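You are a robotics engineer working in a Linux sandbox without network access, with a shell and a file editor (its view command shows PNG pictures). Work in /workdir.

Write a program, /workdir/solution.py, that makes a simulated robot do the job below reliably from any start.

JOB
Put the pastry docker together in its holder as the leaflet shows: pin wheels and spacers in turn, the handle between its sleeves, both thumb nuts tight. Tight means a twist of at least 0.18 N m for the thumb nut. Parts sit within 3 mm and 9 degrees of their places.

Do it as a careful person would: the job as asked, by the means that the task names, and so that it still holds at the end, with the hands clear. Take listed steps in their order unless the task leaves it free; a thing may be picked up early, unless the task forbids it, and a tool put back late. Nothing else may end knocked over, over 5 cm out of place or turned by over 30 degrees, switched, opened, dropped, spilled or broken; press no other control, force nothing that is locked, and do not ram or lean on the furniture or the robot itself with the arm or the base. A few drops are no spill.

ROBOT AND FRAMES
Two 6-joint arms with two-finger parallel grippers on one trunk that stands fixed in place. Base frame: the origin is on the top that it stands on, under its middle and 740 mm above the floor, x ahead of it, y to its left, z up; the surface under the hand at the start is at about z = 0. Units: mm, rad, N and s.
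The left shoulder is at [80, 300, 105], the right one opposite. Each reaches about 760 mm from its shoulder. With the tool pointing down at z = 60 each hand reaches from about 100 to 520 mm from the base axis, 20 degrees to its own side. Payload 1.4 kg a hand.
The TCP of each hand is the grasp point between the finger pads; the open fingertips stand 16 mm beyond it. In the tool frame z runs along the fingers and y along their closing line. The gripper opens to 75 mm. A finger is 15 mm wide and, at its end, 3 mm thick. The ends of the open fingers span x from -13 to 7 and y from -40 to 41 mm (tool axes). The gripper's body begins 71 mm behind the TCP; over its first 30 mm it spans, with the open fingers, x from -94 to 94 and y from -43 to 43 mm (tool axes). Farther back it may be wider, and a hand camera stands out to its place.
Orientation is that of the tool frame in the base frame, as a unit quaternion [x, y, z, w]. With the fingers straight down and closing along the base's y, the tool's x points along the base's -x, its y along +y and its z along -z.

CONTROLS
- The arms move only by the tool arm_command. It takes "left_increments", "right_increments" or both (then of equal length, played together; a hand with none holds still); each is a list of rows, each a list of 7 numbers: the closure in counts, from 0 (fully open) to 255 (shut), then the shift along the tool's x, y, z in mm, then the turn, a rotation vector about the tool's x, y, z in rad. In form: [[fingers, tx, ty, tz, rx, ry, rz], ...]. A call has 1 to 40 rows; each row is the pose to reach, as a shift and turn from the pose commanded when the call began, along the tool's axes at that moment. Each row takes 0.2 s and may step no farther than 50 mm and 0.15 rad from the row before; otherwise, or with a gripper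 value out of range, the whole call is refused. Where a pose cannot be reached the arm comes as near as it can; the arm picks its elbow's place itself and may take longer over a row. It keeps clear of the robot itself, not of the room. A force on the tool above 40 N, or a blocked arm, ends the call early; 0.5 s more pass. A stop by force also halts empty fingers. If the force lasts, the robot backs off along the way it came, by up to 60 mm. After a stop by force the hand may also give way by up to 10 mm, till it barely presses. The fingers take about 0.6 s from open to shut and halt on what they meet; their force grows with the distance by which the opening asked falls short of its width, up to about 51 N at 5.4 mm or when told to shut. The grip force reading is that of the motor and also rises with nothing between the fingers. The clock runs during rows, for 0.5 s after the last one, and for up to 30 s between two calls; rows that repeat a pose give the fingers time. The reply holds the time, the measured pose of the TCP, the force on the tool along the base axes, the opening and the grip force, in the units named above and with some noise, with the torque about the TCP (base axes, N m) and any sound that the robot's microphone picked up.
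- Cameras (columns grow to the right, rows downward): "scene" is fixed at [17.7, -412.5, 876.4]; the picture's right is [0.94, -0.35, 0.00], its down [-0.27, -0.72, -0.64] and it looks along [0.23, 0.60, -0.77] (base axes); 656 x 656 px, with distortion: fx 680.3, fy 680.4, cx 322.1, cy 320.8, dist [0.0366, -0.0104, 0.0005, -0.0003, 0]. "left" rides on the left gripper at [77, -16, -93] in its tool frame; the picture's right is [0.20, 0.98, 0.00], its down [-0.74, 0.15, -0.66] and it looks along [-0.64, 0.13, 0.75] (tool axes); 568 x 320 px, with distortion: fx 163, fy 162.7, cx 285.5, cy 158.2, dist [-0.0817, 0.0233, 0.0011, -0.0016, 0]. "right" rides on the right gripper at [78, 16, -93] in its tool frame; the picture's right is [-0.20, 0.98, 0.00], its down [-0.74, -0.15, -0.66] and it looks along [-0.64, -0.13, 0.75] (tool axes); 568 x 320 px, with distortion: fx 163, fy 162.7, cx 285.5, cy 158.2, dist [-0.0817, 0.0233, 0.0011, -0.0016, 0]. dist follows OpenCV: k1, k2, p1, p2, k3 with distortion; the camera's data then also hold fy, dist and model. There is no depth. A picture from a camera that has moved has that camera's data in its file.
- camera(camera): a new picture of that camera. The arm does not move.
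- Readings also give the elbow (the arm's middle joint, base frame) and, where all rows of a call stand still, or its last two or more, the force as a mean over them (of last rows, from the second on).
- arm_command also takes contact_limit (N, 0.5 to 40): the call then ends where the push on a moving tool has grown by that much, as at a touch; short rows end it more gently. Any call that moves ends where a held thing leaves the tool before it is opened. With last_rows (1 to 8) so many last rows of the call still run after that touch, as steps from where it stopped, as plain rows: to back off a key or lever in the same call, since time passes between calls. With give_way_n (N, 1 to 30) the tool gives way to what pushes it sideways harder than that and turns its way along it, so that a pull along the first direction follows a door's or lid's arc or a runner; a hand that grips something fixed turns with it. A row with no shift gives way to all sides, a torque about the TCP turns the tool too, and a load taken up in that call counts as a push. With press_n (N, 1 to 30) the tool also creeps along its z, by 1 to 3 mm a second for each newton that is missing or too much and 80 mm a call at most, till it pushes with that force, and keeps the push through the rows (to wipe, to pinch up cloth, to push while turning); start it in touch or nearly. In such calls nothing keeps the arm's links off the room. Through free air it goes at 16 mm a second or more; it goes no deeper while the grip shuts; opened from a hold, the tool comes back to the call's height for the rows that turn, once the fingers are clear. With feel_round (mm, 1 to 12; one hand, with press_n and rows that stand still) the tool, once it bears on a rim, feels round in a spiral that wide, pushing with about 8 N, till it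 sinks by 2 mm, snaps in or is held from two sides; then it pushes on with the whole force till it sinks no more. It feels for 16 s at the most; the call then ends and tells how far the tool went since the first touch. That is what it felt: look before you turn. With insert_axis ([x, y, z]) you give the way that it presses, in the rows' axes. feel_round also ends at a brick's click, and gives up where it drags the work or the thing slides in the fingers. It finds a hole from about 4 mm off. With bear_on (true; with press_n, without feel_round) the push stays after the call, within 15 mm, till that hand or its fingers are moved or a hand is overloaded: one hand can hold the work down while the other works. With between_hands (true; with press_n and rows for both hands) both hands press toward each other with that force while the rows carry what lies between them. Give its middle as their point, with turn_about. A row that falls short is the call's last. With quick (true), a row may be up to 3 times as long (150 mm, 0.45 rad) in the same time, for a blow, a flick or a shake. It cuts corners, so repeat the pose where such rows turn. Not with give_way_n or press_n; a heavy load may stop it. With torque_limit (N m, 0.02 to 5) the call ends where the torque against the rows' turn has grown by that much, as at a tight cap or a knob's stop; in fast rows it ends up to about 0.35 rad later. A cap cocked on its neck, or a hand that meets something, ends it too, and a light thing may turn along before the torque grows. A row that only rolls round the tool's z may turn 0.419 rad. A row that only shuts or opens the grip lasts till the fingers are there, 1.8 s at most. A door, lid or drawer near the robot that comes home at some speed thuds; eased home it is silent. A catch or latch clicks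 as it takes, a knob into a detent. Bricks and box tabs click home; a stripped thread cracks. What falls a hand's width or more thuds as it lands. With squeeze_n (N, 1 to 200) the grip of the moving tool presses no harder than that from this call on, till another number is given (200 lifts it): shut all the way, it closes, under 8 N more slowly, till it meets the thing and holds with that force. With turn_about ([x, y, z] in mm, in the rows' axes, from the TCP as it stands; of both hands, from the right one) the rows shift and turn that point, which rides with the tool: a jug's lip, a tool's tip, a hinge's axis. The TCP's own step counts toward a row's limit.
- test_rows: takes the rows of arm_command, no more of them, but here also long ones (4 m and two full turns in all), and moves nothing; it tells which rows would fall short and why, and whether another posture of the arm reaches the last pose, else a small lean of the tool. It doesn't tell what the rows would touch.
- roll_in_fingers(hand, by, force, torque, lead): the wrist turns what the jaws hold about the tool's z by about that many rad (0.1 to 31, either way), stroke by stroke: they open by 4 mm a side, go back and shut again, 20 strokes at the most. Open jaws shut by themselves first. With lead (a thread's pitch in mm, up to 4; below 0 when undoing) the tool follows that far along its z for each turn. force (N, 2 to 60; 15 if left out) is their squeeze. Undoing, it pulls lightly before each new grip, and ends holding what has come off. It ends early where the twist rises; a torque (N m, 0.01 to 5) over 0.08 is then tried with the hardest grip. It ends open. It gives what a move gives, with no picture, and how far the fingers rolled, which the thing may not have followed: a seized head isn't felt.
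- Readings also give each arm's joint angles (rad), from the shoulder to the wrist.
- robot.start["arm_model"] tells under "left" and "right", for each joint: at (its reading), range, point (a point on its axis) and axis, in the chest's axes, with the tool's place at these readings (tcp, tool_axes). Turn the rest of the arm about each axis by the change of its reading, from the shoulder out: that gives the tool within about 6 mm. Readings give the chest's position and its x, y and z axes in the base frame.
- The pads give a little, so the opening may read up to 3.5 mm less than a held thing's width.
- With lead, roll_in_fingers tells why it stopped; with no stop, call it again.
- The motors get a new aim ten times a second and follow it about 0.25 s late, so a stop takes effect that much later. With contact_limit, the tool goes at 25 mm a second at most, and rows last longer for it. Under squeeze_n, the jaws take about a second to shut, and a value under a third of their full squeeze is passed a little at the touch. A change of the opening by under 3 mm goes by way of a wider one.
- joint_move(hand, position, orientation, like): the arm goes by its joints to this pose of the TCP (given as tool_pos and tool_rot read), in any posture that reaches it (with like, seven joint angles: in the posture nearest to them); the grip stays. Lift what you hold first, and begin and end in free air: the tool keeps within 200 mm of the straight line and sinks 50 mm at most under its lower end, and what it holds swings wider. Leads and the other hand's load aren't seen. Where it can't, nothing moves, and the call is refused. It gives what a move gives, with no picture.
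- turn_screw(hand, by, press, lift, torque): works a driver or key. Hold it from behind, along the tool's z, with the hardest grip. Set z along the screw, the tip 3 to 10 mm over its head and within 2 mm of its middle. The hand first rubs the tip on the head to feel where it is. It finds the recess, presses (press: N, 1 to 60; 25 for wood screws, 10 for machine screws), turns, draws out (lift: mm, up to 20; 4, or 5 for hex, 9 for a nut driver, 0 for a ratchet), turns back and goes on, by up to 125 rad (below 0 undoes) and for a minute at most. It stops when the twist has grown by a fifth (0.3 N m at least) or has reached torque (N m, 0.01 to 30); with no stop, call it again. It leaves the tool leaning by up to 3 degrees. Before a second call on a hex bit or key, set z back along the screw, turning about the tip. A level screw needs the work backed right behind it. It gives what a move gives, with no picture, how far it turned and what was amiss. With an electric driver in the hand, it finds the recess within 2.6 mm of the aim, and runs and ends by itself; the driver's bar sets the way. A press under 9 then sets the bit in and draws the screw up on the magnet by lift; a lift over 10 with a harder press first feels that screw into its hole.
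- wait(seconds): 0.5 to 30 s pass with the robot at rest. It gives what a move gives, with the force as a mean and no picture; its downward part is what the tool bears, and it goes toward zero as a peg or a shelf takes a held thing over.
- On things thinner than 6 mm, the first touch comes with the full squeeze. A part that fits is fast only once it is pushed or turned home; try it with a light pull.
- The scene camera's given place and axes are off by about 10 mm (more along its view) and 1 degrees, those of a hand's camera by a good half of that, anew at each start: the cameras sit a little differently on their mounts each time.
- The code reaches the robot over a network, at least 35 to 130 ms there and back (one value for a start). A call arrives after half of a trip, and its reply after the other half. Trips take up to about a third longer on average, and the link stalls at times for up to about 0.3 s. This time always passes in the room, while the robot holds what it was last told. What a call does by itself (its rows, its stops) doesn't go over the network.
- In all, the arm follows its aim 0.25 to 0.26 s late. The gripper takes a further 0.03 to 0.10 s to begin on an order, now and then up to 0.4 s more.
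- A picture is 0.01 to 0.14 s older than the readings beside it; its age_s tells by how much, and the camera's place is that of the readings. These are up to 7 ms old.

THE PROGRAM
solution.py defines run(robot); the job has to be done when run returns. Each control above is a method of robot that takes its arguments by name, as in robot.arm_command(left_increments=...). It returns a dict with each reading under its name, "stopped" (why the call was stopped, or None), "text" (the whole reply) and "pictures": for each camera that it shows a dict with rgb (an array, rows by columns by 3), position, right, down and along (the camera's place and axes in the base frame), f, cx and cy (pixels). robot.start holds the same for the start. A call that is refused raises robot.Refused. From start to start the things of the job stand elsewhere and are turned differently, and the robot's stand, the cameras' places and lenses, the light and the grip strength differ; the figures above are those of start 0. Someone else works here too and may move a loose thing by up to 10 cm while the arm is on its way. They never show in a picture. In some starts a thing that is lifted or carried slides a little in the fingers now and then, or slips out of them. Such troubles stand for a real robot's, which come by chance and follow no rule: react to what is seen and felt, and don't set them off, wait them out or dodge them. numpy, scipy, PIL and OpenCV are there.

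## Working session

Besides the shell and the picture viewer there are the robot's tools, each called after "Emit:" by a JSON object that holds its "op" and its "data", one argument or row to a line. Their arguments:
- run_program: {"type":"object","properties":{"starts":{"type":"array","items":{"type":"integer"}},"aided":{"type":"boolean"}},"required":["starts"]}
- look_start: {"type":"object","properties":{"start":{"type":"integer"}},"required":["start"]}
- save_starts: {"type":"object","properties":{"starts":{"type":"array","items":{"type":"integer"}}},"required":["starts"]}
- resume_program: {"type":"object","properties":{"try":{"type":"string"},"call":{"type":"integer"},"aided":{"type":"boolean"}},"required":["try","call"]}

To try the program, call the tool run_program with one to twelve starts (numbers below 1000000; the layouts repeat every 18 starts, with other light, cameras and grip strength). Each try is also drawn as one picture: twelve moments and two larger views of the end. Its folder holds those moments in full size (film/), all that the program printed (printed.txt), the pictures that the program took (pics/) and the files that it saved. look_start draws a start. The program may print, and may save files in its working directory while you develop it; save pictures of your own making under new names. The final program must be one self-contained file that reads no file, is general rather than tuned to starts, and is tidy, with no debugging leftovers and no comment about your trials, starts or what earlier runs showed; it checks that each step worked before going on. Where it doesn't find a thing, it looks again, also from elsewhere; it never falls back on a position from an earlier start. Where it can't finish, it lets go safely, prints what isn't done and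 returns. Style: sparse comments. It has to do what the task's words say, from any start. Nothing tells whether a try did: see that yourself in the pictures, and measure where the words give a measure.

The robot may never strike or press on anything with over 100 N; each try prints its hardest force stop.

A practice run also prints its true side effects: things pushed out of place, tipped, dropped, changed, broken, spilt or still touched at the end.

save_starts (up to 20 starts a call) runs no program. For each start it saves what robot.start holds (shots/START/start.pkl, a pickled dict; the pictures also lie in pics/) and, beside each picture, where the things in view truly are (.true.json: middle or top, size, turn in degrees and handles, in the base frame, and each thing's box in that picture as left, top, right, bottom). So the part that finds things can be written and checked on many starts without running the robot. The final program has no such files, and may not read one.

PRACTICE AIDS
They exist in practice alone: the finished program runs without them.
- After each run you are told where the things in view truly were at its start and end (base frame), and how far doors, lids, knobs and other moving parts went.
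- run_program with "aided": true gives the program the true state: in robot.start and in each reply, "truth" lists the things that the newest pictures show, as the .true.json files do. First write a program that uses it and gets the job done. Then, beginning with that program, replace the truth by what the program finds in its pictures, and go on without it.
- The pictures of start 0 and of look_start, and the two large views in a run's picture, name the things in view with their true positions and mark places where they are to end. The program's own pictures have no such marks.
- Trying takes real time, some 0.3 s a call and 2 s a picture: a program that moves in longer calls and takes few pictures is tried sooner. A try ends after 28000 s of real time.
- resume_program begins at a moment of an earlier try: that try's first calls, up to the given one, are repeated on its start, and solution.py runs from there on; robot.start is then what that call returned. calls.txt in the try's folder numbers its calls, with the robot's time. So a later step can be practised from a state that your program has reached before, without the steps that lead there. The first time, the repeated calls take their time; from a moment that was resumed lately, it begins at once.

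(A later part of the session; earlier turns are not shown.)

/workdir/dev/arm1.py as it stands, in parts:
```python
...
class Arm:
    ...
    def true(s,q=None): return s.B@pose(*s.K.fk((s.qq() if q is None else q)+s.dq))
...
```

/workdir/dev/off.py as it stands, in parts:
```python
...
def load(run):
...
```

```bash
cd /workdir; cat src/b_arm.py
```

```text
# The arms

class Chain:
    """An arm's kinematics. A posture is six joint angles, zero with the tool straight down."""

    AXES = (Z, Y, Y, Y, X, Z)
    REST = np.array([0, 0, 1, 1, 1, 0]) * np.pi / 2

    def __init__(self, model, chest):
        joints = np.flatnonzero(norm(model["axis"], axis=1))
        moved, points, signs = shift(*chest), [], []
        for joint, rest, rest_axis in zip(joints, self.REST, self.AXES):
            point, axis = np.array(model["point"][joint]), np.array(model["axis"][joint])
            points.append(apply(moved, point))
            signs.append(np.sign(moved[rest_axis, :3] @ axis))
            turn = twist(np.r_[0, 0, 0, axis * (rest - model["at"][joint])])
            moved = moved @ shift(*point) @ turn @ shift(*-point)
        points[4] = points[5] = np.array([points[5][X], points[5][Y], points[4][Z]])
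        self.base = points[0]
        self.links = np.diff(points, axis=0, prepend=0)
        self.links[1:, Y] = 0
        self.flange = shift(*(apply(moved, model["tcp"]) - points[5])) @ DOWN
        self.joints, self.signs = joints, np.array(signs)
        self.low, self.high = np.sort(self.posture(np.transpose(model["range"])), 0)

    def posture(self, readings):
        return (readings[..., self.joints] - self.REST) * self.signs

    def frames(self, posture):
        frame, frames = np.eye(4), []
        for joint, axis in enumerate(self.AXES):
            frame = frame @ shift(*self.links[joint]) @ spin(axis, posture[..., joint])
            frames.append(frame)
        return frames

    def tool(self, posture):
        return self.frames(posture)[-1] @ self.flange

    def solve(self, tool):
        """The elbow-up posture for each tool pose, NaN where it is too far."""
        wrist = tool @ inv(self.flange)
        x, y, z = np.moveaxis(wrist[..., :3, 3] - self.base, -1, 0)
        swing = np.arctan2(y, x)
        turn = spin(Z, -swing) @ wrist
        pitch = np.arctan2(turn[..., 0, 2], turn[..., 2, 2])
        lean = -np.arcsin(np.clip(turn[..., 1, 2], -1, 1))
        roll = np.arctan2(turn[..., 1, 0], turn[..., 1, 1])
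        rise, upper, fore, drop = self.links[1:5, Z] + 1j * self.links[1:5, X]
        span = z + 1j * np.hypot(x, y) - rise - drop * np.exp(1j * pitch)
        cosine = (abs(span) ** 2 - abs(upper) ** 2 - abs(fore) ** 2) / (2 * abs(upper * fore))
        elbow = np.arccos(np.where(abs(cosine) < 1, cosine, np.nan)) - np.angle(fore / upper)
        shoulder = np.angle(span) - np.angle(upper + fore * np.exp(1j * elbow))
        return np.stack([swing, shoulder, elbow, pitch - shoulder - elbow, lean, roll], -1)

    def stance(self, swing, reach, height, tilt, lean=0, roll=0):
        """The posture with the wrist at this place about the base; angles in degrees."""
        wrist = shift(*self.base[:2]) @ spin(Z, swing * DEG) @ shift(reach, 0, height)
        turn = spin(Y, -tilt * DEG) @ spin(X, lean * DEG) @ spin(Z, roll * DEG)
        return self.solve(wrist @ turn @ self.flange)

    def margin(self, posture):
        gap = np.minimum(posture - self.low, self.high - posture).min(-1)
        return np.nan_to_num(gap, nan=-1)


def hand_balls(opening, camera):
    """Balls (x, y, z, radius) in the tool frame that fill the fingers, the palm and the camera."""
    balls = []
    for z, radius, back in ((13, 2, 5), (5, 2.5, -4), (-5, 3.2, -13), (-16, 5, -22),
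                            (-29, 7.5, -33), (-43, 10, -50), (-57, 13, -74)):
        for x in np.linspace(7 - radius, back, int((7 - back) / (5 + radius)) + 1):
            balls += [[x, side * (opening / 2 + radius), z, radius] for side in (-1, 1)]
    balls += [[x, y, -75, 11] for x, y in grid(np.linspace(-84, -4, 6), range(-34, 35, 17)).T]
    balls += [[-44, 0, z, 32] for z in (-105, -140)]
    balls += [[*point, 9] for point in np.linspace([0, 0, -112], camera, 5)[:-1]]
    return np.array(balls + [[*(camera + [5, 0, -6]), 21]])


class Arm:
    """Moves one arm in true coordinates, by way of its calibration."""

    def __init__(self, robot, side):
        self.robot, self.side = robot, side
        self.reply = robot.start
        model = robot.start["arm_model"][side]
        self.chain = Chain(model, robot.start["chest position"])
        self.outward = np.sign(self.chain.base[Y])
        start = self.chain.tool(self.chain.posture(np.array(model["at"])))
        self.drawn_mount = inv(start) @ camera_pose(robot.start["pictures"][side])
        self.errors = np.zeros(17)
        self.local = np.eye(4)
        self.closure = 0
        self.load = None

    def reading(self, name):
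        return np.array(self.reply[f"{self.side}_{name}"])

    @property
    def posture(self):
        return self.chain.posture(self.reading("joint angles"))

    @property
    def read_pose(self):
        return self.chain.tool(self.posture)

    @property
    def opening(self):
        return float(self.reading("grip_width"))

    @property
    def mount(self):
        return self.drawn_mount @ twist(self.errors[11:])

    @property
    def stand(self):
        base = shift(*self.chain.base)
        return base @ twist(np.r_[self.errors[6:11], 0]) @ inv(base)

    def tool(self, posture=None):
        posture = self.posture if posture is None else posture
        return self.local @ self.stand @ self.chain.tool(posture + self.errors[:6])

    def solve(self, tool):
        return self.chain.solve(inv(self.local @ self.stand) @ tool) - self.errors[:6]

    def camera(self, posture):
        """The camera's pose, and how each calibration error moves it, in its own axes."""
        stand = self.stand
        frames = [stand @ frame for frame in self.chain.frames(posture + self.errors[:6])]
        pose = frames[-1] @ self.chain.flange @ self.mount
        back = inv(pose)
        joints = [adjoint(back @ frame)[:, 3 + axis] for frame, axis in zip(frames, Chain.AXES)]
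        footing = adjoint(back @ stand @ shift(*self.chain.base))[:, :5]
        return pose, np.hstack([np.transpose(joints), footing, np.eye(6)])

    def gap(self, postures, blocks, opening, load=None):
        """The room that arm, hand and load have at each posture; negative if out of range."""
        usable = self.chain.margin(postures) > 0.02
        gaps = np.full(usable.shape, -50.0)
        frames = self.chain.frames(postures[usable] + self.errors[:6])
        frames = [self.local @ self.stand @ frame for frame in frames]
        hand = hand_balls(opening, self.drawn_mount[:3, 3])
        hand = hand if load is None else np.vstack([hand, load])
        balls = apply(frames[5] @ self.chain.flange, hand[:, :3])
        upper = apply(frames[1], np.outer([0, 0.25, 0.5, 0.75], self.chain.links[2]))
        fore = apply(frames[2], np.outer(np.linspace(0, 1, 6), self.chain.links[3]))
        wrist = apply(frames[4], [[0, 0, 0], [55, 0, 0]])
        own = norm(balls[:, :, None] - upper[:, None], axis=-1) - hand[:, 3, None] - 50
        gaps[usable] = np.min([
            clearance(balls, hand[:, 3], blocks + [block(*self.chain.base[:2], 130, 55)]),
            clearance(np.hstack([fore, wrist]), 42, blocks),
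            own.min((1, 2), initial=60)], 0)
        return gaps

    def steps(self, start, goal, length=35, angle=0.125):
        """Postures along the straight way in joint space, without the start."""
        tools = self.chain.tool(np.linspace(start, goal, 9))
        motion = untwist(inv(tools[:-1]) @ tools[1:]) * 8
        count = max(norm(motion[:, :3], axis=1).max() / length,
                    norm(motion[:, 3:], axis=1).max() / angle)
        return np.linspace(start, goal, int(count) + 2)[1:]

    def route(self, goal, blocks, opening):
        """Corner postures of a free way to the goal."""
        start = self.posture
        load = None if self.load is None else self.load.balls()
        ends = self.gap(np.array([start, goal]), blocks, opening, load)

        def free(one, other):
            way = self.steps(one, other, 9, 0.07)
            spare = [end - 1.5 + np.abs(way - posture).max(1) * 25
                     for end, posture in zip(ends, (start, goal))]
            return np.all(self.gap(way, blocks, opening, load) > np.minimum(14, np.min(spare, 0)))

        if free(start, goal):
            return [goal]
        random = np.random.default_rng(0)
        vias = start + (goal - start) * random.uniform(-0.1, 1.1, (600, 1))
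        vias += random.normal([0, -0.2, 0, 0, 0, 0], [0.25, 0.3, 0.3, 0.3, 0.25, 0.4], (600, 6))
        vias = vias[self.gap(vias, blocks, opening, load) > 20]
        heads, tails = [], []
        for via in sorted(vias, key=lambda via: norm(via - start) + norm(via - goal))[:120]:
            head, tail = free(start, via), free(via, goal)
            if head and tail:
                return [via, goal]
            heads += [via] * int(head)
            tails += [via] * int(tail)
        for head, tail in itertools.product(heads[:15], tails[:15]):
            if free(head, tail):
                return [head, tail, goal]
        raise Setback("no free way")

    def command(self, motions, **options):
        rows = [[self.closure, *motion] for motion in np.asarray(motions, float).tolist()]
        try:
            self.reply = self.robot.arm_command(**{f"{self.side}_increments": rows}, **options)
        except self.robot.Refused as refusal:
            raise Setback(f"a move was refused: {refusal}") from refusal
        return self.reply["stopped"]

    def follow(self, postures, **options):
        if np.isnan(postures).any():
            raise Setback("out of reach")
        for first in range(0, len(postures), 24):
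            tools = self.chain.tool(np.array(postures[first:first + 24]))
            if self.command(untwist(inv(self.read_pose) @ tools), **options):
                return self.reply["stopped"]
        return None

    def travel(self, goal, blocks, opening=None):
        way = [self.posture]
        for corner in self.route(goal, blocks, max(self.opening, opening or 0)):
            way += [*self.steps(way[-1], corner), corner]
        if opening is not None:
            self.closure = closure(opening)
        stopped = self.follow(way[1:])
        self.local = np.eye(4)
        if stopped or np.abs(self.posture - goal).max() > 0.12:
            raise Setback(f"the arm was held up: {stopped}")


def closure(opening):
    return int(np.clip((75 - opening) * 3.4, 0, 255))


def camera_pose(picture):
    axes = np.transpose([picture["right"], picture["down"], picture["along"]])
    return twist(np.r_[picture["position"], Rotation.from_matrix(axes).as_rotvec()])
```

```bash
cd /workdir; cat src/c_view.py src/e_scene.py
```

```text
# Pictures

BLUE, BLACK, RED, PALE = range(4)
FINGERTIP = np.array([7, 0.8, 14.5])


def finger(opening, side):
    corners = np.array([[7, 0, 15], [7, 3, 15], [7, 0, -58], [7, 26, -58], [-85, 0, -58],
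                        [-85, 32, -58]])
    return (corners + [0, opening / 2, 0]) * [1, side, 1]


class View:
    """A hand camera's picture, with the posture it was taken in and what was seen in it."""

    def __init__(self, arm, picture):
        self.arm, self.opening = arm, arm.opening
        self.posture = arm.chain.solve(camera_pose(picture) @ inv(arm.drawn_mount))
        self.pose = arm.camera(self.posture)[0]
        self.slack = np.zeros(6)
        self.sightings = {}
        self.focal = np.array([picture["f"], picture.get("fy", picture["f"])])
        self.centre = np.array([picture["cx"], picture["cy"]])
        self.distortion = np.array(picture["dist"], float)
        self.rgb = picture["rgb"]
        self.size = np.array(self.rgb.shape[1::-1])
        self.cover_hand()
        pixels, seen = self.locate(grid(range(120, 460, 10), range(-400, 400, 10), [0]).T)
        colours = self.sample(self.rgb, pixels[None])[0][seen]
        colours = colours if len(colours) > 30 else self.rgb[:60].reshape(-1, 3)
        self.wood = np.median(colours, 0).astype(np.float32)

    @property
    def image(self):
        return cv2.GaussianBlur(self.rgb.astype(np.float32), (0, 0), 0.6)

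    def cover_hand(self, load=None):
        back = inv(self.arm.mount)
        hidden = np.pad(np.zeros(self.size[::-1] - 2, np.uint8), 1, constant_values=1)
        palm = grid([-94, 8], [-80, -30, 30, 80], [-62, -130]).T
        for body in (finger(self.opening, -1), finger(self.opening, 1), palm, load):
            if body is not None:
                pixels = self.project(apply(back, body)).clip(-2000, 2000).round().astype(np.int32)
                cv2.fillConvexPoly(hidden, cv2.convexHull(pixels), 1)
        self.clear = cv2.dilate(hidden, np.ones((7, 7))) == 0

    def project(self, points):
        """Pixels of points given in the camera's frame."""
        depth = np.maximum(points[..., Z], 1e-3)
        x, y = np.clip(points[..., X] / depth, -4, 4), np.clip(points[..., Y] / depth, -4, 4)
        k1, k2, p1, p2, k3 = self.distortion.tolist()
        r2 = x * x + y * y
        gain = 1 + r2 * (k1 + r2 * (k2 + r2 * k3)) + 2 * (p1 * y + p2 * x)
        return np.stack([x * gain + p2 * r2, y * gain + p1 * r2], -1) * self.focal + self.centre

    def shows(self, pixels):
        column, row = np.moveaxis(np.clip(pixels.round(), 0, self.size - 1).astype(int), -1, 0)
        return self.clear[row, column]

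    def locate(self, points):
        points = apply(inv(self.pose), points)
        pixels = self.project(points)
        return pixels, self.shows(pixels) & (points[..., Z] > 10)

    def ground(self, pixels, height):
        lens = np.column_stack([np.diag([*self.focal, 0])[:, :2], [*self.centre, 1]])
        flat = cv2.undistortPointsIter(np.reshape(pixels, (-1, 1, 2)).astype(float), lens,
                                       self.distortion, None, None, (3, 40, 1e-6))[:, 0]
        rays = np.column_stack([flat, np.ones(len(flat))]) @ self.pose[:3, :3].T
        return self.pose[:3, 3] + rays * (height - self.pose[Z, 3]) / np.minimum(rays[:, Z:], -0.01)

    def residuals(self, points, sighting):
        """How far camera-frame points lie from their seen edges, and what motion changes that."""
        pixels = self.project(points + np.vstack([np.zeros(3), 0.01 * np.eye(3)])[:, None])
        slopes = ((pixels[1:] - pixels[0]) * sighting[:, 5:7]).sum(-1).T / 0.01
        misses = ((sighting[:, 3:5] - pixels[0]) * sighting[:, 5:7]).sum(1)
        return misses, np.hstack([slopes, np.cross(points, slopes)])

    @staticmethod
    def sample(image, pixels, method=cv2.INTER_LINEAR):
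        return cv2.remap(image, pixels.astype(np.float32), None, method, None, cv2.BORDER_REPLICATE)

    def tones(self):
        """How blue, black, red and pale each pixel is beside the wood of the table, 0 to 1."""
        red, green, blue = np.moveaxis(np.log((self.image + 10) / (self.wood + 10)), -1, 0)
        cool = blue - red
        tones = [np.minimum((cool - 0.8) / 0.3, (-0.2 - red) / 0.3),
                 np.minimum((-0.65 - red) / 0.4, np.minimum(1.15 - cool, cool - 0.05) / 0.2),
                 (red - green - 0.35) / 0.3,
                 np.minimum((cool - 0.15) / 0.2, (red + 0.8) / 0.3)]
        return np.clip(np.stack(tones, -1), 0, 1)

    def blobs(self):
        """Tone and middle pixel of each small thing that lies whole and near in the picture."""
        tones, blobs = self.tones(), []
        tones[..., PALE] *= cv2.dilate(tones[..., BLUE], np.ones((7, 7))) < 0.3
        for tone, least, most in ((BLUE, 150, 1000), (BLACK, 250, 2600), (RED, 1500, 5000),
                                  (PALE, 900, 3000)):
            patch = (tones[..., tone] > 0.5).astype(np.uint8)
            for rim in cv2.findContours(patch, cv2.RETR_EXTERNAL, cv2.CHAIN_APPROX_NONE)[0]:
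                if len(rim) < 14 or not self.shows(rim).all():
                    continue
                spots = self.ground(rim, 10)
                reach = norm(spots.mean(0) - self.pose[:3, 3])
                area = cv2.contourArea(spots[:, :2].astype(np.float32))
                if least < area < most and reach < 2.1 * self.pose[Z, 3] and spots[:, X].max() < 500:
                    moments = cv2.moments(rim)
                    blobs.append((tone, np.array([moments["m10"], moments["m01"]]) / moments["m00"]))
        return blobs


def point_sighting(point, pixel, spread):
    """Rows of (point on the thing, pixel, normal of the edge, weight) for one seen point."""
    return np.array([[*point, *pixel, *normal, 1 / spread] for normal in np.eye(2)])


def fingertips(views):
    """A sighting of both fingertips from pictures that share their opening."""
    view = views[0]
    dark = np.median([each.image[..., 0] / each.wood[0] for each in views], 0).astype(np.float32)
    back, rows = inv(view.arm.mount), []
    for side in (-1, 1):
        tip = (FINGERTIP + [0, view.opening / 2, 0]) * [1, side, 1]
        guess, behind = view.project(apply(back, [tip, tip - [0, 0, 5]]))
        ahead = (guess - behind) / norm(guess - behind)
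        along, across = np.mgrid[-40:25:0.25, -16:16:0.25]
        window = guess + along[..., None] * ahead + across[..., None] * [-ahead[1], ahead[0]]
        patch = view.sample(dark, window, cv2.INTER_CUBIC)
        inside = (patch < (np.percentile(patch, 5) + np.median(patch[-60:])) / 2).astype(np.uint8)
        labels = cv2.connectedComponents(inside)[1]
        inside = labels == 1
        end = along[inside].max(initial=-40)
        if -25 < end < 24:
            aside = across[inside & (along > end - 2)].mean()
            pixel = guess + end * ahead + aside * np.array([-ahead[1], ahead[0]])
            rows.append(point_sighting(tip, pixel, 0.6))
    return np.vstack(rows + [np.zeros((0, 8))])


# The scene

class Thing:
    """Something seen in the pictures. play tells how freely it may differ from its first pose."""

    def __init__(self, kind, pose, play=(50, 50, 0.01, 1e-4, 1e-4, 0.5)):
        self.kind, self.pose, self.anchor = kind, pose, pose
        self.play = np.array(play, float)


class Scene:
    """Keeps the things and the arms' calibration in agreement with all pictures."""

    ARM_PLAY = np.r_[[1.5 * DEG] * 3, [2.5 * DEG] * 3, [3] * 3, [0.6 * DEG] * 2, [6] * 3, [DEG] * 3]
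    JOINT_PLAY = 0.2 * DEG

    def __init__(self, arms):
        self.arms = arms
        self.views, self.tips, self.things = [], [], []

    def adjust(self, rounds=2, tolerance=2.0):
        things = list({thing: None for view in self.views for thing in view.sightings})
        columns = {arm: 17 * i + np.arange(17) for i, arm in enumerate(self.arms)}
        columns.update({thing: 34 + 6 * i + np.arange(6) for i, thing in enumerate(things)})
        prior = np.concatenate([self.ARM_PLAY] * 2 + [thing.play for thing in things]) ** -2
        for _ in range(rounds):
            state = [arm.errors for arm in self.arms]
            state += [untwist(inv(thing.anchor) @ thing.pose) for thing in things]
            hessian, gradient = np.diag(prior), -prior * np.concatenate(state)
            for view, sighting in self.tips:
                misses, slopes = view.residuals(apply(inv(view.arm.mount), sighting[:, :3]), sighting)
                slopes, used = -slopes * sighting[:, 7:], columns[view.arm][11:]
                hessian[np.ix_(used, used)] += slopes.T @ slopes
                gradient[used] += slopes.T @ (misses * sighting[:, 7])
            slacks = {}
            for view in self.views:
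                if view.sightings:
                    used = np.concatenate([columns[key] for key in (view.arm, *view.sightings)])
                    normal = self.view_equations(view, tolerance)
                    slack = np.linalg.solve(normal[:6, :6], normal[:6, 6:])
                    normal = normal[6:, 6:] - normal[6:, :6] @ slack
                    hessian[np.ix_(used, used)] += normal[:-1, :-1]
                    gradient[used] += normal[:-1, -1]
                    slacks[view] = slack, used
            step = np.linalg.solve(hessian, gradient)
            for arm in self.arms:
                arm.errors = arm.errors + step[columns[arm]]
            for thing in things:
                thing.pose = thing.pose @ twist(step[columns[thing]])
            for view, (slack, used) in slacks.items():
                view.slack = slack @ np.r_[-step[used], 1]
        for view in self.views:
            view.pose = view.arm.camera(view.posture)[0] @ twist(view.slack * (view in slacks))

    def view_equations(self, view, tolerance):
        """Normal equations over the view's own slack, its arm's errors and the things in it."""
        pose, effects = view.arm.camera(view.posture)
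        back = inv(pose @ twist(view.slack))
        sightings = list(view.sightings.values())
        owner = np.repeat(np.arange(len(sightings)), [len(each) for each in sightings])
        places = [back @ thing.pose for thing in view.sightings]
        points = np.vstack([apply(place, each[:, :3]) for place, each in zip(places, sightings)])
        misses, slopes = view.residuals(points, np.vstack(sightings))
        spread = np.bincount(owner, misses ** 2) / np.bincount(owner)
        weights = np.vstack(sightings)[:, 7] / (1 + spread / tolerance ** 2)[owner]
        rows = [-slopes, -slopes @ effects]
        rows += [slopes @ adjoint(place) * (owner == i)[:, None] for i, place in enumerate(places)]
        rows = np.column_stack(rows + [misses - slopes @ view.slack]) * weights[:, None]
        normal = rows.T @ rows
        wobble = effects[:, :6] * self.JOINT_PLAY
        normal[:6, :6] += inv(wobble @ wobble.T + np.diag([0.3] * 3 + [0.001] * 3) ** 2)
        return normal

    def bootstrap(self):
        """A first calibration, from blobs of colour that several pictures show."""
        blobs = [(view, *blob) for view in self.views for blob in view.blobs()]
        tones = np.array([tone for _, tone, _ in blobs])
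        for radius in (45, 35, 25, 18, 12, 10):
            spots = np.array([view.ground(pixel, 10)[0] for view, _, pixel in blobs])
            distances = norm(spots[:, None] - spots, axis=2) + 1e3 * (tones[:, None] != tones)
            left = np.ones(len(blobs), bool)
            for view in self.views:
                view.sightings = {}
            while left.any():
                seed = np.argmax(np.exp(-2 * (distances / radius) ** 2) @ left * left)
                group = [i for i in np.argsort(-distances[seed]) if left[i] and distances[seed, i] < radius]
                left[group] = False
                play = (50, 50, 10 if tones[seed] == BLACK else 2, 1e-4, 1e-4, 1e-4)
                thing = Thing(None, shift(*spots[group].mean(0)), play)
                for i in group if len(group) > 1 else []:
                    blobs[i][0].sightings[thing] = point_sighting([0, 0, 0], blobs[i][2], 1.5)
            self.adjust(3, radius / 4)
```

```bash
cd /workdir; cat dev/vis0.py dev/off.py dev/t5.py dev/harness.py dev/d1.py
```

```text
import numpy as np, cv2
from kin0 import rot, rv
def pose(p=(0,0,0),R=None):
    T=np.eye(4); T[:3,3]=p
    if R is not None: T[:3,:3]=R
    return T
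def inv(T): return pose(-T[:3,:3].T@T[:3,3],T[:3,:3].T)
def apply(T,P): return P@T[:3,:3].T+T[:3,3]
def twist(x): return pose(x[:3],rot(x[3:6]))
def yawed(p,a): return pose(p,rot([0,0,a]))
class View:
    def __init__(s,pic):
        s.rgb=pic['rgb']; s.img=cv2.GaussianBlur(pic['rgb'].astype(np.float32),(0,0),.5)
        R=np.array([pic['right'],pic['down'],pic['along']]).T; u,_,v=np.linalg.svd(R)
        s.T=pose(pic['position'],u@v); s.f=np.array([pic['f'],pic.get('fy',pic['f'])]); s.c=np.array([pic['cx'],pic['cy']]); s.dist=np.array(pic['dist'],float)
        s.h,s.w=s.img.shape[:2]; s.free=np.ones((s.h,s.w),bool); s.free[:3]=s.free[-3:]=False; s.free[:,:3]=s.free[:,-3:]=False
    def project(s,P):
        z=np.maximum(P[...,2],1e-3); x=np.clip(P[...,0]/z,-9,9); y=np.clip(P[...,1]/z,-9,9); k1,k2,p1,p2,k3=s.dist
        r=x*x+y*y; g=1+r*(k1+r*(k2+r*k3))
        return np.stack([x*g+2*p1*x*y+p2*(r+2*x*x),y*g+p1*(r+2*y*y)+2*p2*x*y],-1)*s.f+s.c
    def rays(s,uv):
        uv=np.asarray(uv,float); K=np.array([[s.f[0],0,s.c[0]],[0,s.f[1],s.c[1]],[0,0,1]])
        n=cv2.undistortPointsIter(uv.reshape(-1,1,2),K,s.dist,None,None,(3,40,1e-6)).reshape(uv.shape)
        return np.concatenate([n,np.ones(uv.shape[:-1]+(1,))],-1)
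    def sees(s,uv):
        i=np.clip(np.round(uv),0,[s.w-1,s.h-1]).astype(int); return s.free[i[...,1],i[...,0]]
    def sample(s,uv,img=None):
        uv=uv.astype(np.float32); return cv2.remap(s.img if img is None else img,uv[...,0],uv[...,1],cv2.INTER_CUBIC,borderMode=cv2.BORDER_REPLICATE)
def circle(d,n=32,c=(0,0),a0=0):
    a=np.arange(n)*2*np.pi/n+a0; return np.c_[np.cos(a),np.sin(a)]*d/2+c
def rect(a,b,r=0,c=(0,0)):
    if not r: return np.array([[a,-b],[a,b],[-a,b],[-a,-b]])/2+c
    o=[]
    for k,(i,j) in enumerate([(1,1),(-1,1),(-1,-1),(1,-1)]):
        t=(k+np.linspace(0,1,6))*np.pi/2; o.append(np.c_[np.cos(t),np.sin(t)]*r+[i*(a/2-r),j*(b/2-r)])
    return np.vstack(o)+c
class Model:
    def __init__(s,step=2.):
        s.step=step; s.E=np.zeros((0,14)); s.solids=[]
    def _edge(s,a,b,n1,n2,sharp,tag,n=None):
        L=np.linalg.norm(b-a); n=n or max(1,int(round(L/s.step))); t=(np.arange(n)+.5)[:,None]/n
        return np.c_[a+t*(b-a),np.tile(np.r_[(b-a)/L,n1,n2,sharp,tag],(n,1))]
    def prism(s,o,z0,z1,T=np.eye(4),top=None,ends=(1,1),sides=1,tag=0):
        A=apply(T,np.c_[o,np.full(len(o),z0)]); B=apply(T,np.c_[o if top is None else top,np.full(len(o),z1)])
        A2=np.roll(A,-1,0);B2=np.roll(B,-1,0); N=np.cross(A2-A,B-A); N/=np.linalg.norm(N,axis=1)[:,None]; z=T[:3,2]; E=[s.E]
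        for i in range(len(o)):
            if ends[0]: E.append(s._edge(A[i],A2[i],N[i],-z,ends[0]==1,tag))
            if ends[1]: E.append(s._edge(B[i],B2[i],N[i],z,ends[1]==1,tag))
            if sides: E.append(s._edge(A[i],B[i],N[i],N[i-1],sides==1 and N[i]@N[i-1]<.5,tag))
        s.E=np.vstack(E); NN=np.vstack([N,-z,z]); s.solids.append((NN,np.r_[(N*A).sum(1),-z@A[0],z@B[0]])); return s
    def line(s,o,z,T=np.eye(4),tag=0,up=1):
        A=apply(T,np.c_[o,np.full(len(o),z)]); n=T[:3,2]*up
        s.E=np.vstack([s.E]+[s._edge(A[i],A[(i+1)%len(o)],n,n,1,tag) for i in range(len(o))]); return s
    def add(s,m,T=np.eye(4),edges=True):
        R=T[:3,:3]
        if edges:
            E=m.E.copy(); E[:,:3]=apply(T,E[:,:3])
            for k in(3,6,9): E[:,k:k+3]=E[:,k:k+3]@R.T
            s.E=np.vstack([s.E,E])
        s.solids+=[(N@R.T,d+N@R.T@T[:3,3]) for N,d in m.solids]; return s
    def hides(s,P,eye,eps=.25):
        D=eye-P; out=np.zeros(len(P),bool)
        for N,d in s.solids:
            a=D@N.T; b=d-eps-P@N.T
            with np.errstate(divide='ignore',invalid='ignore'): t=b/a
            out|=np.maximum(np.where(a<0,t,0).max(1),0)<np.minimum(np.where(a>=0,t,1).min(1),1)
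        return out
    def visible(s,eye):
        E=s.E; D=eye-E[:,:3]; D/=np.linalg.norm(D,axis=1)[:,None]
        a=(D*E[:,6:9]).sum(1); b=(D*E[:,9:12]).sum(1)
        i=np.flatnonzero((a*b<0)|((E[:,12]>0)&(np.minimum(a,b)>.1)))
        return i[~s.hides(E[i,:3],eye)]
def outline(view,m,T,idx=None):
    """T: model to camera"""
    if idx is None: idx=m.visible(inv(T)[:3,3])
    P=apply(T,m.E[idx,:3]); uv=view.project(P); t=view.project(P+.05*m.E[idx,3:6]@T[:3,:3].T)-uv
    t/=np.linalg.norm(t,axis=1)[:,None]+1e-9; k=view.sees(uv)&(P[:,2]>15)
    return idx[k],uv[k],np.c_[t[k,1],-t[k,0]]
def profile(view,uv,n,r,img=None):
    o=np.arange(-r-1,r+1.01,.5); I=view.sample(uv[:,None]+o[None,:,None]*n[:,None],img)
    G=I[:,2:]-I[:,:-2]
    return o[1:-1],(np.sqrt((G*G).sum(2)) if G.ndim==3 else np.abs(G))
def peaks(o,G,at,sig,floor=6):
    a,b,c=G[:,:-2],G[:,1:-1],G[:,2:]; pk=(b>=a)&(b>c)&(b>floor)
    x=o[1:-1]+.25*(a-c)/np.minimum(a-2*b+c,-1e-6)*pk
    sc=pk*np.minimum(b,60)**.7*np.exp(-.5*((x-at[:,None])/sig)**2); j=sc.argmax(1); k=np.arange(len(G))
    return x[k,j],np.where(sc[k,j]>1e-3,np.minimum(b[k,j]/30,1),0)
def draw(view,items,k=3,box=None):
    im=cv2.resize(view.rgb[:,:,::-1],None,fx=k,fy=k,interpolation=cv2.INTER_CUBIC)
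    for m,T,*col in items:
        _,uv,_=outline(view,m,T)
        for u in (uv+.5)*k-.5: im[int(round(u[1])),int(round(u[0]))]=col[0] if col else (0,255,0)
    return im if box is None else im[max(0,int(box[1]*k)):int(box[3]*k),max(0,int(box[0]*k)):int(box[2]*k)]
def fit(view,m,T,radii=(10,6,3,2,1.5),sig=(20,20,20,.2,.2,.2),basis=None):
    """refines T (model to camera); twist applied in the camera frame"""
    x=np.zeros(6); T0=T; W=1/np.array(sig)**2
    for r in radii:
        T=twist(x)@T0; idx,uv,n=outline(view,m,T)
        if len(idx)<10: return T,0,None
        o,G=profile(view,uv,n,np.ceil(r*1.5)); P=m.E[idx,:3]
        f=lambda x:((view.project(apply(twist(x)@T0,P))-uv)*n).sum(1)
        J=np.array([(f(x+e)-f(x))/e.max() for e in np.diag([.01]*3+[1e-4]*3)]).T; at=np.zeros(len(P)); 
        for it in range(5):
            d,w=peaks(o,G,at,r*.7); e=d-at; w=w/(1+(e/(r*.3))**2)**2/(.3*r)**2
            H=J.T@(J*w[:,None])+np.diag(W); x=x+np.linalg.solve(H,J.T@(w*e)-W*x); at=f(x)
    good=(np.abs(e)<.7)&(w>0)
    return twist(x)@T0,good.mean(),np.linalg.inv(H)
import os; os.environ['OMP_NUM_THREADS']='1'; os.environ['OPENBLAS_NUM_THREADS']='1'
import pickle,glob,time,sys
from sol import *
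from mont import mont,rundir
np.set_printoptions(precision=1,suppress=True,linewidth=200)
class Fake:
    Refused=KeyError
def load(run):
    d=rundir(run); L=pickle.load(open(d+'/log.pkl','rb')); r=Fake(); r.start=L[0][2]; r.dir=d; r.log=L
    arms={h:Arm(r,h) for h in('left','right')}; pics=[]; last=r.start; truth={}
    files=sorted([f for f in glob.glob(d+'/pics/*.png') if '/000_' not in f],key=lambda f:int(os.path.basename(f).split('_')[0]))
    for i,(n,k,x) in enumerate(L):
        if 'left_tool_pos' in x: last=x
        for t in x.get('truth') or []: truth.setdefault((t['name'],*t['centre']),t)
        if n=='camera':
            f=files.pop(0)
            if k['camera']=='scene': continue
            h=k['camera']; p=dict(x['pictures'][h]); p['rgb']=cv2.imread(f)[:,:,::-1]; pics.append((i,h,p,last))
    return r,arms,pics,list(truth.values())
def view(arms,pic):
    i,h,p,last=pic; arms[h].reply=last; v=View(arms[h],p); v.i=i; return v
def bgr(im): return np.ascontiguousarray(np.clip(im[...,::-1],0,255).astype(np.uint8))
RUNS=['22.0','22.1']+[f'23.{i}' for i in range(2,8)]
from off import *
def boot(run,sel=None,tips=True):
    r,arms,pics,truth=load(run); S=Scene(list(arms.values())); S.truth=truth; S.extra=[]
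    for h,a in arms.items():
        P=[p for p in pics if p[1]==h]; V=[view(arms,p) for p in P]; n=len([v for v in V if abs(v.opening-50)>4])
        S.views+=V[:n]; S.extra+=V[n:]
        for w in(75,30):
            W=[v for v in V if abs(v.opening-w)<4]; S.tips.append((W[0],fingertips(W)))
    S.adjust(3)
    for v in S.views+S.extra: v.cover_hand()
    S.bootstrap(); return S
if __name__=='__main__':
  ims=[]
  for run in RUNS:
    t=time.time(); S=boot(run); print(run,'%.1fs'%(time.time()-t),[len(s) for _,s in S.tips])
    for a in S.arms:
        e=np.concatenate([v.residuals(apply(inv(v.pose)@th.pose,s[:,:3]),s)[0] for v in S.views if v.arm is a for th,s in v.sightings.items()])
        print('  ',a.side,len(e)//2,np.median(abs(e)).round(2),np.degrees(a.errors[:6]),a.errors[6:9],np.degrees(a.errors[9:11]),a.errors[11:14],np.degrees(a.errors[14:]),np.concatenate([v.residuals(apply(inv(a.mount),s[:,:3]),s)[0] for v,s in S.tips if v.arm is a]))
    xs,ys=np.meshgrid(np.arange(660,0,-2.5),np.arange(900,-600,-2.5),indexing='ij'); P=np.stack([xs,ys,0*xs+8],-1); acc=0; W=1e-9
    for v in S.views:
        uv,ok=v.locate(P); d=norm(P-v.pose[:3,3],axis=-1); w=(ok*(v.pose[2,3]/d)**2*(300/d)**2)[...,None]; acc=acc+w*v.sample(v.image/v.wood*[200,150,90],uv); W=W+w
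    ims.append(bgr(acc/W))
  mont(ims,'../v/a.png',3,1)


# ---- development harness (not part of the final program)
import pickle, time, traceback, sys, os
np.set_printoptions(precision=1, suppress=True, linewidth=200)
cv2.setNumThreads(1)
class Logged:
    def __init__(s, robot):
        s.robot, s.start, s.Refused = robot, robot.start, robot.Refused
        s.log = [('start', {}, s.strip(robot.start))]; s.last = robot.start; s.truth = robot.start.get('truth')
    def strip(s, r):
        r = dict(r)
        if r.get('pictures'): r['pictures'] = {k: {a: b for a, b in p.items() if a != 'rgb'} for k, p in r['pictures'].items()}
        return r
    def __getattr__(s, name):
        if name.startswith('__'): raise AttributeError(name)
        def call(**k):
            try: r = getattr(s.robot, name)(**k)
            except s.Refused as e:
                s.log.append((name, k, {'refused': str(e)})); raise
            s.log.append((name, k, s.strip(r)))
            if 'left_tool_pos' in r: s.last = r
            return r
        return call
    def save(s): pickle.dump(s.log, open('log.pkl', 'wb'))
def logged(f):
    def run(robot):
        r = Logged(robot)
        try: f(r)
        finally: r.save()
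    return run

SURVEY = [(85, 250, 350, 20, -25, 90), (55, 300, 330, 15, -25, 90), (20, 230, 360, 25, -30, 80), (-15, 310, 330, 20, -20, 95), (-45, 260, 350, 20, -25, 90),
          (-50, 330, 350, 30, 0, 40), (-70, 220, 330, 15, 0, 0), (-35, 190, 300, 5, 0, 0), (0, 210, 330, 15, 0, 0), (35, 200, 300, 5, 0, 0), (70, 220, 330, 15, 0, 0),
          (55, 260, 350, 20, 25, -90), (20, 300, 330, 15, 25, -90), (-15, 230, 360, 25, 30, -80), (-45, 330, 330, 20, 20, -95), (-68, 300, 350, 20, 25, -90)]
@logged
def run(robot):
    arms = [Arm(robot, s) for s in ('left', 'right')]
    fixed = [block(0, 0, 900, 30), block(0, 0, 70, 60), block(990, 0, 900, 0, 1000, 3000, slope=.25)]
    def blocks(a, low=100):
        o = [b for b in arms if b is not a][0]; p = o.tool()[:3, 3]; b = o.chain.base; d = p - b
        return fixed + [block(0, 0, low, 0, 3000, 3000), block(*(b + p)[:2] / 2, 900, 110, norm(d[:2]), 0, np.arctan2(d[1], d[0]))]
    def park(a): a.travel(a.chain.stance(80 * a.outward, 230, 330, 15), blocks(a, 85))
    seen = {}
    def shot(a):
        r = robot.camera(camera=a.side)
        for t in r['truth']: seen[t['name'], *np.round(np.array(t['centre']) / 20)] = t
    park(arms[0]); rng = np.random.default_rng(int(robot.start['left_tool_pos'][2] * 10))
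    for a in arms[::-1]:
        s = a.outward
        for i, (sw, r, h, t, l, ro) in enumerate(SURVEY):
            try: a.travel(a.chain.stance(sw * s, r, h, t, l * s, ro * s), blocks(a), 75 if i < 8 else 30); shot(a)
            except Setback as e: print(a.side, i, e)
        things = [t for t in seen.values() if t['name'] in ('pin wheel', 'spacer ring', 'long sleeve', 'thumb nut', 'cheek plate', 'docker frame', 'docker handle')]
        things.sort(key=lambda t: np.arctan2(*(np.array(t['centre']) - a.chain.base)[1::-1]) * s)
        n = 0
        for t in things:
            P = np.array(t['centre'], float); d = P - a.chain.base; az = np.arctan2(d[1], d[0])
            if rng.random() < .35 and 'frame' not in t['name']: continue
            for k in range(30):
                T = shift(P[0], P[1], rng.choice([80, 80, 80, 190])) @ spin(Z, az + rng.uniform(-1.3, 1.3)) @ spin(Y, -rng.uniform(0, .55)) @ DOWN
                q = a.solve(T)
                if a.gap(q[None], blocks(a, 55), 50)[0] > 8:
                    try: a.travel(q, blocks(a, 55), 50); shot(a); n += 1
                    except Setback as e: print(a.side, t['name'], e)
                    break
        print(a.side, n, robot.last['time']); a.travel(a.chain.stance(80 * a.outward, 230, 330, 15), blocks(a, 55))
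```

View /workdir/start0/pics/000_scene.png

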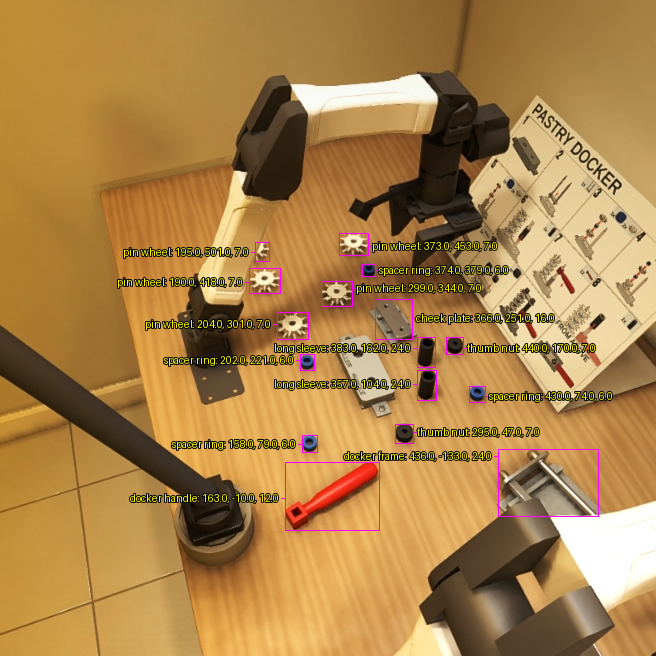

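View /workdir/v/a.png

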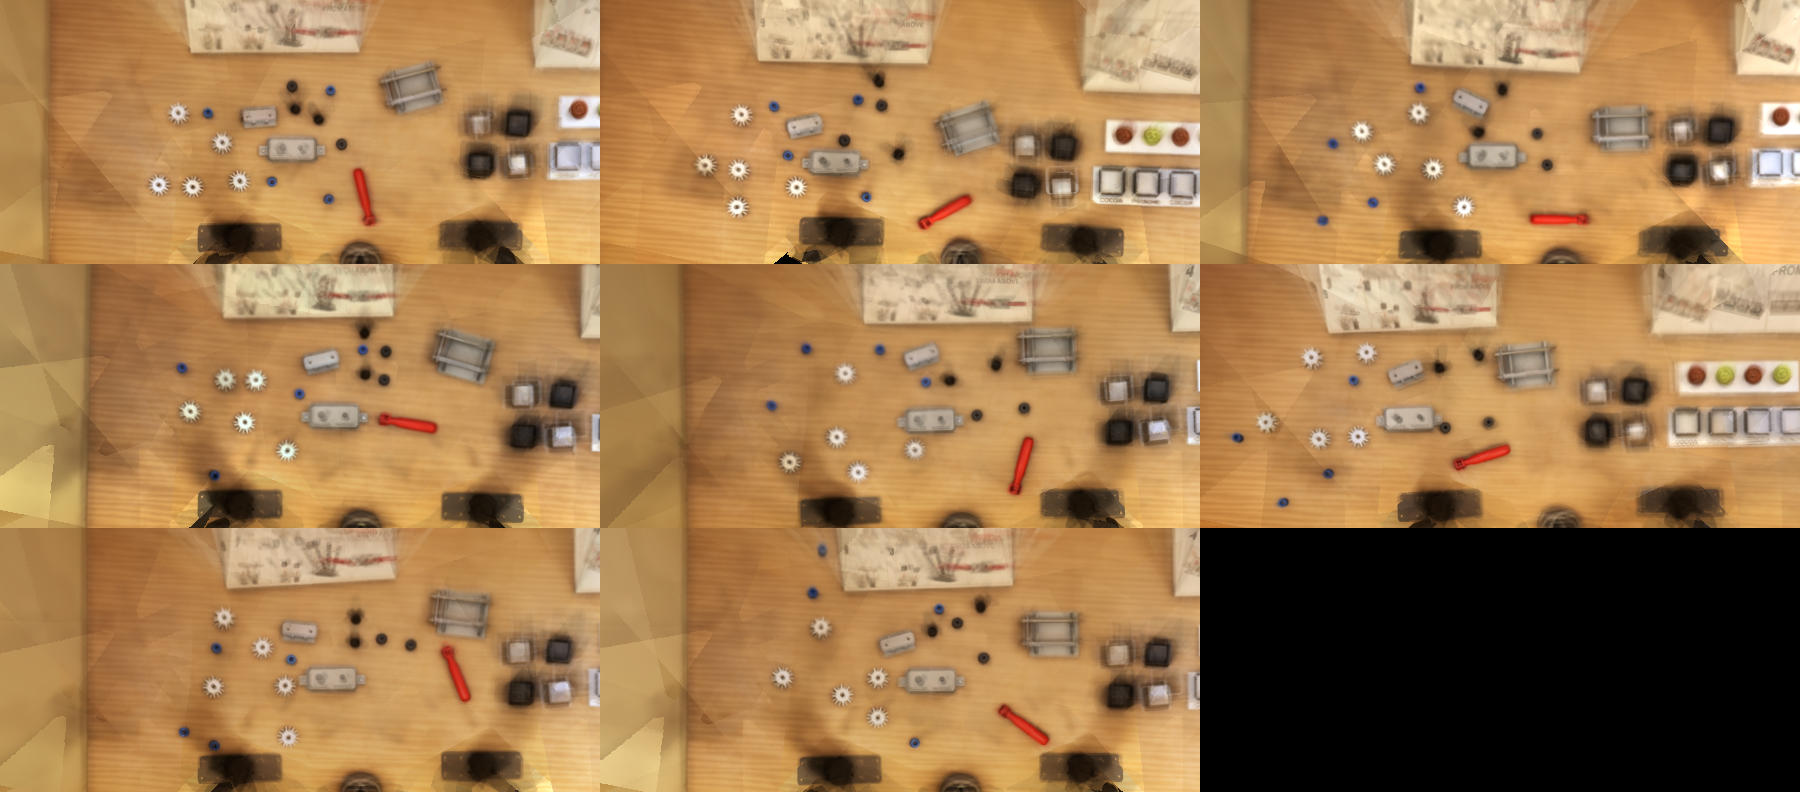

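```bash
cd /workdir; cat dev/lay.py; cat dev/mont.py; ls shots runs; python3 -c "
import json,glob
d=json.load(open(glob.glob('shots/0/pics/*scene.true.json')[0]))
for t in (d if isinstance(d,list) else d.get('things',d)): print(t)
" | cut -c1-260
```

```text
import json,glob,pickle,numpy as np
for s in range(18):
    T={}
    for f in glob.glob(f'/workdir/shots/{s}/pics/*.true.json'):
        for t in json.load(open(f))['things']: T[(t['name'],tuple(np.round(t['centre'])))]=t
    o={}
    for (n,c),t in T.items(): o.setdefault(n,[]).append((int(c[0]),int(c[1]))+((int(t['yaw']),) if n in('docker frame','docker handle','cheek plate') else ()))
    print(s,'; '.join(f"{k.split()[-1]}:"+' '.join(','.join(map(str,x)) for x in v) for k,v in sorted(o.items())))
import sys,cv2,numpy as np,glob,os
def mont(ims,out,cols=2,k=1.5,labels=None):
    o=[]
    for i,im in enumerate(ims):
        im=cv2.resize(im,None,fx=k,fy=k,interpolation=cv2.INTER_CUBIC if k>1 else cv2.INTER_AREA) if k!=1 else im.copy()
        if labels: cv2.putText(im,str(labels[i]),(5,20),0,.6,(255,0,255),2)
        o.append(im)
    H=max(i.shape[0] for i in o);W=max(i.shape[1] for i in o)
    o=[np.pad(i,((0,H-i.shape[0]),(0,W-i.shape[1]),(0,0))) for i in o]
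    while len(o)%cols: o.append(o[0]*0)
    cv2.imwrite(out,np.vstack([np.hstack(o[i:i+cols]) for i in range(0,len(o),cols)]))
def rundir(a):
    r,_,s=str(a).partition('.'); return sorted(glob.glob(f'/workdir/runs/{int(r):03d}_start{s or "*"}'))[0]
if __name__=='__main__':
    run=rundir(sys.argv[1]); cols=int(sys.argv[2]); k=float(sys.argv[3])
    crop=None; a=sys.argv[4:]
    if a and ',' in a[0]: crop=list(map(int,a[0].split(','))); a=a[1:]
    f=[]
    for x in a:
        if '-' in x:
            lo,hi=map(int,x.split('-')); f+=[g for g in sorted(glob.glob(run+'/pics/*.png'),key=lambda g:int(os.path.basename(g).split('_')[0])) if lo<=int(os.path.basename(g).split('_')[0])<=hi]
        else: f+=glob.glob(run+f'/pics/{int(x):03d}_*.png')
    ims=[cv2.imread(x) for x in f]
    if crop: ims=[i[crop[1]:crop[3],crop[0]:crop[2]] for i in ims]
    mont(ims,'/workdir/v/a.png',cols,k,[os.path.basename(x)[:-4] for x in f])
runs:
002_start1
003_start12
004_start12
005_start12
006_start12
006_start9
007_start12
008_start12
009_start12
010_start12
011_start12
012_start12
013_start12
014_start12
015_start12
016_start12
017_start12
018_start12
019_start12
020_start12
021_start12
022_start0
022_start1
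023_start2
023_start3
023_start4
023_start5
023_start6
023_start7
023_start8
023_start9

shots:
0
1
10
11
12
13
14
15
16
17
2
3
4
5
6
7
8
9
{'name': 'docker frame', 'centre': [436.0, -133.0, 24.0], 'size': [86.0, 30.0, 158.0], 'yaw': -166.0, 'tilt': 90, 'foot_top_z': [9.0, 39.0], 'box': [498, 449, 598, 516]}
{'name': 'pin wheel', 'centre': [204.0, 301.0, 7.0], 'size': [54.0, 54.0, 14.0], 'yaw': 81.0, 'tilt': 0, 'foot_top_z': [0.0, 14.0], 'box': [277, 312, 308, 339]}
{'name': 'spacer ring', 'centre': [158.0, 79.0, 6.0], 'size': [22.0, 22.0, 12.0], 'yaw': 11.0, 'tilt': 0, 'foot_top_z': [0.0, 12.0], 'box': [302, 435, 317, 452]}
{'name': 'pin wheel', 'centre': [190.0, 418.0, 7.0], 'size': [54.0, 54.0, 14.0], 'yaw': 96.0, 'tilt': 0, 'foot_top_z': [0.0, 14.0], 'box': [249, 268, 280, 293]}
{'name': 'spacer ring', 'centre': [430.0, 74.0, 6.0], 'size': [22.0, 22.0, 12.0], 'yaw': 5.0, 'tilt': 0, 'foot_top_z': [0.0, 12.0], 'box': [469, 386, 485, 402]}
{'name': 'pin wheel', 'centre': [195.0, 501.0, 7.0], 'size': [54.0, 54.0, 14.0], 'yaw': 175.0, 'tilt': 0, 'foot_top_z': [0.0, 14.0], 'box': [255, 242, 269, 261]}
{'name': 'spacer ring', 'centre': [202.0, 221.0, 6.0], 'size': [22.0, 22.0, 12.0], 'yaw': 117.0, 'tilt': 0, 'foot_top_z': [0.0, 12.0], 'box': [300, 354, 314, 370]}
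{'name': 'pin wheel', 'centre': [373.0, 453.0, 7.0], 'size': [54.0, 54.0, 14.0], 'yaw': 157.0, 'tilt': 0, 'foot_top_z': [0.0, 14.0], 'box': [339, 233, 368, 255]}
{'name': 'spacer ring', 'centre': [374.0, 379.0, 6.0], 'size': [22.0, 22.0, 12.0], 'yaw': -115.0, 'tilt': 0, 'foot_top_z': [0.0, 12.0], 'box': [362, 264, 375, 276]}
{'name': 'pin wheel', 'centre': [299.0, 344.0, 7.0], 'size': [54.0, 54.0, 14.0], 'yaw': -176.0, 'tilt': 0, 'foot_top_z': [0.0, 14.0], 'box': [321, 281, 352, 306]}
{'name': 'long sleeve', 'centre': [383.0, 162.0, 24.0], 'size': [23.0, 23.0, 48.0], 'yaw': -84.0, 'tilt': 0, 'foot_top_z': [0.0, 48.0], 'box': [417, 337, 435, 367]}
{'name': 'long sleeve', 'centre': [357.0, 104.0, 24.0], 'size': [23.0, 23.0, 48.0], 'yaw': 107.0, 'tilt': 0, 'foot_top_z': [0.0, 48.0], 'box': [417, 370, 436, 400]}
{'name': 'docker handle', 'centre': [163.0, -10.0, 12.0], 'size': [142.0, 25.0, 25.0], 'yaw': 14.0, 'tilt': 0, 'foot_top_z': [0.0, 25.0], 'box': [285, 462, 379, 530]}
{'name': 'cheek plate', 'centre': [366.0, 251.0, 16.0], 'size': [86.0, 30.0, 5.0], 'yaw': -86.0, 'tilt': 0, 'foot_top_z': [13.0, 18.0], 'box': [375, 299, 412, 339]}
{'name': 'thumb nut', 'centre': [440.0, 170.0, 7.0], 'size': [26.0, 26.0, 14.0], 'yaw': 52.0, 'tilt': 0, 'foot_top_z': [0.0, 14.0], 'box': [446, 337, 463, 354]}
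{'name': 'thumb nut', 'centre': [295.0, 47.0, 7.0], 'size': [26.0, 26.0, 14.0], 'yaw': 59.0, 'tilt': 0, 'foot_top_z': [0.0, 14.0], 'box': [395, 424, 413, 443]}
```

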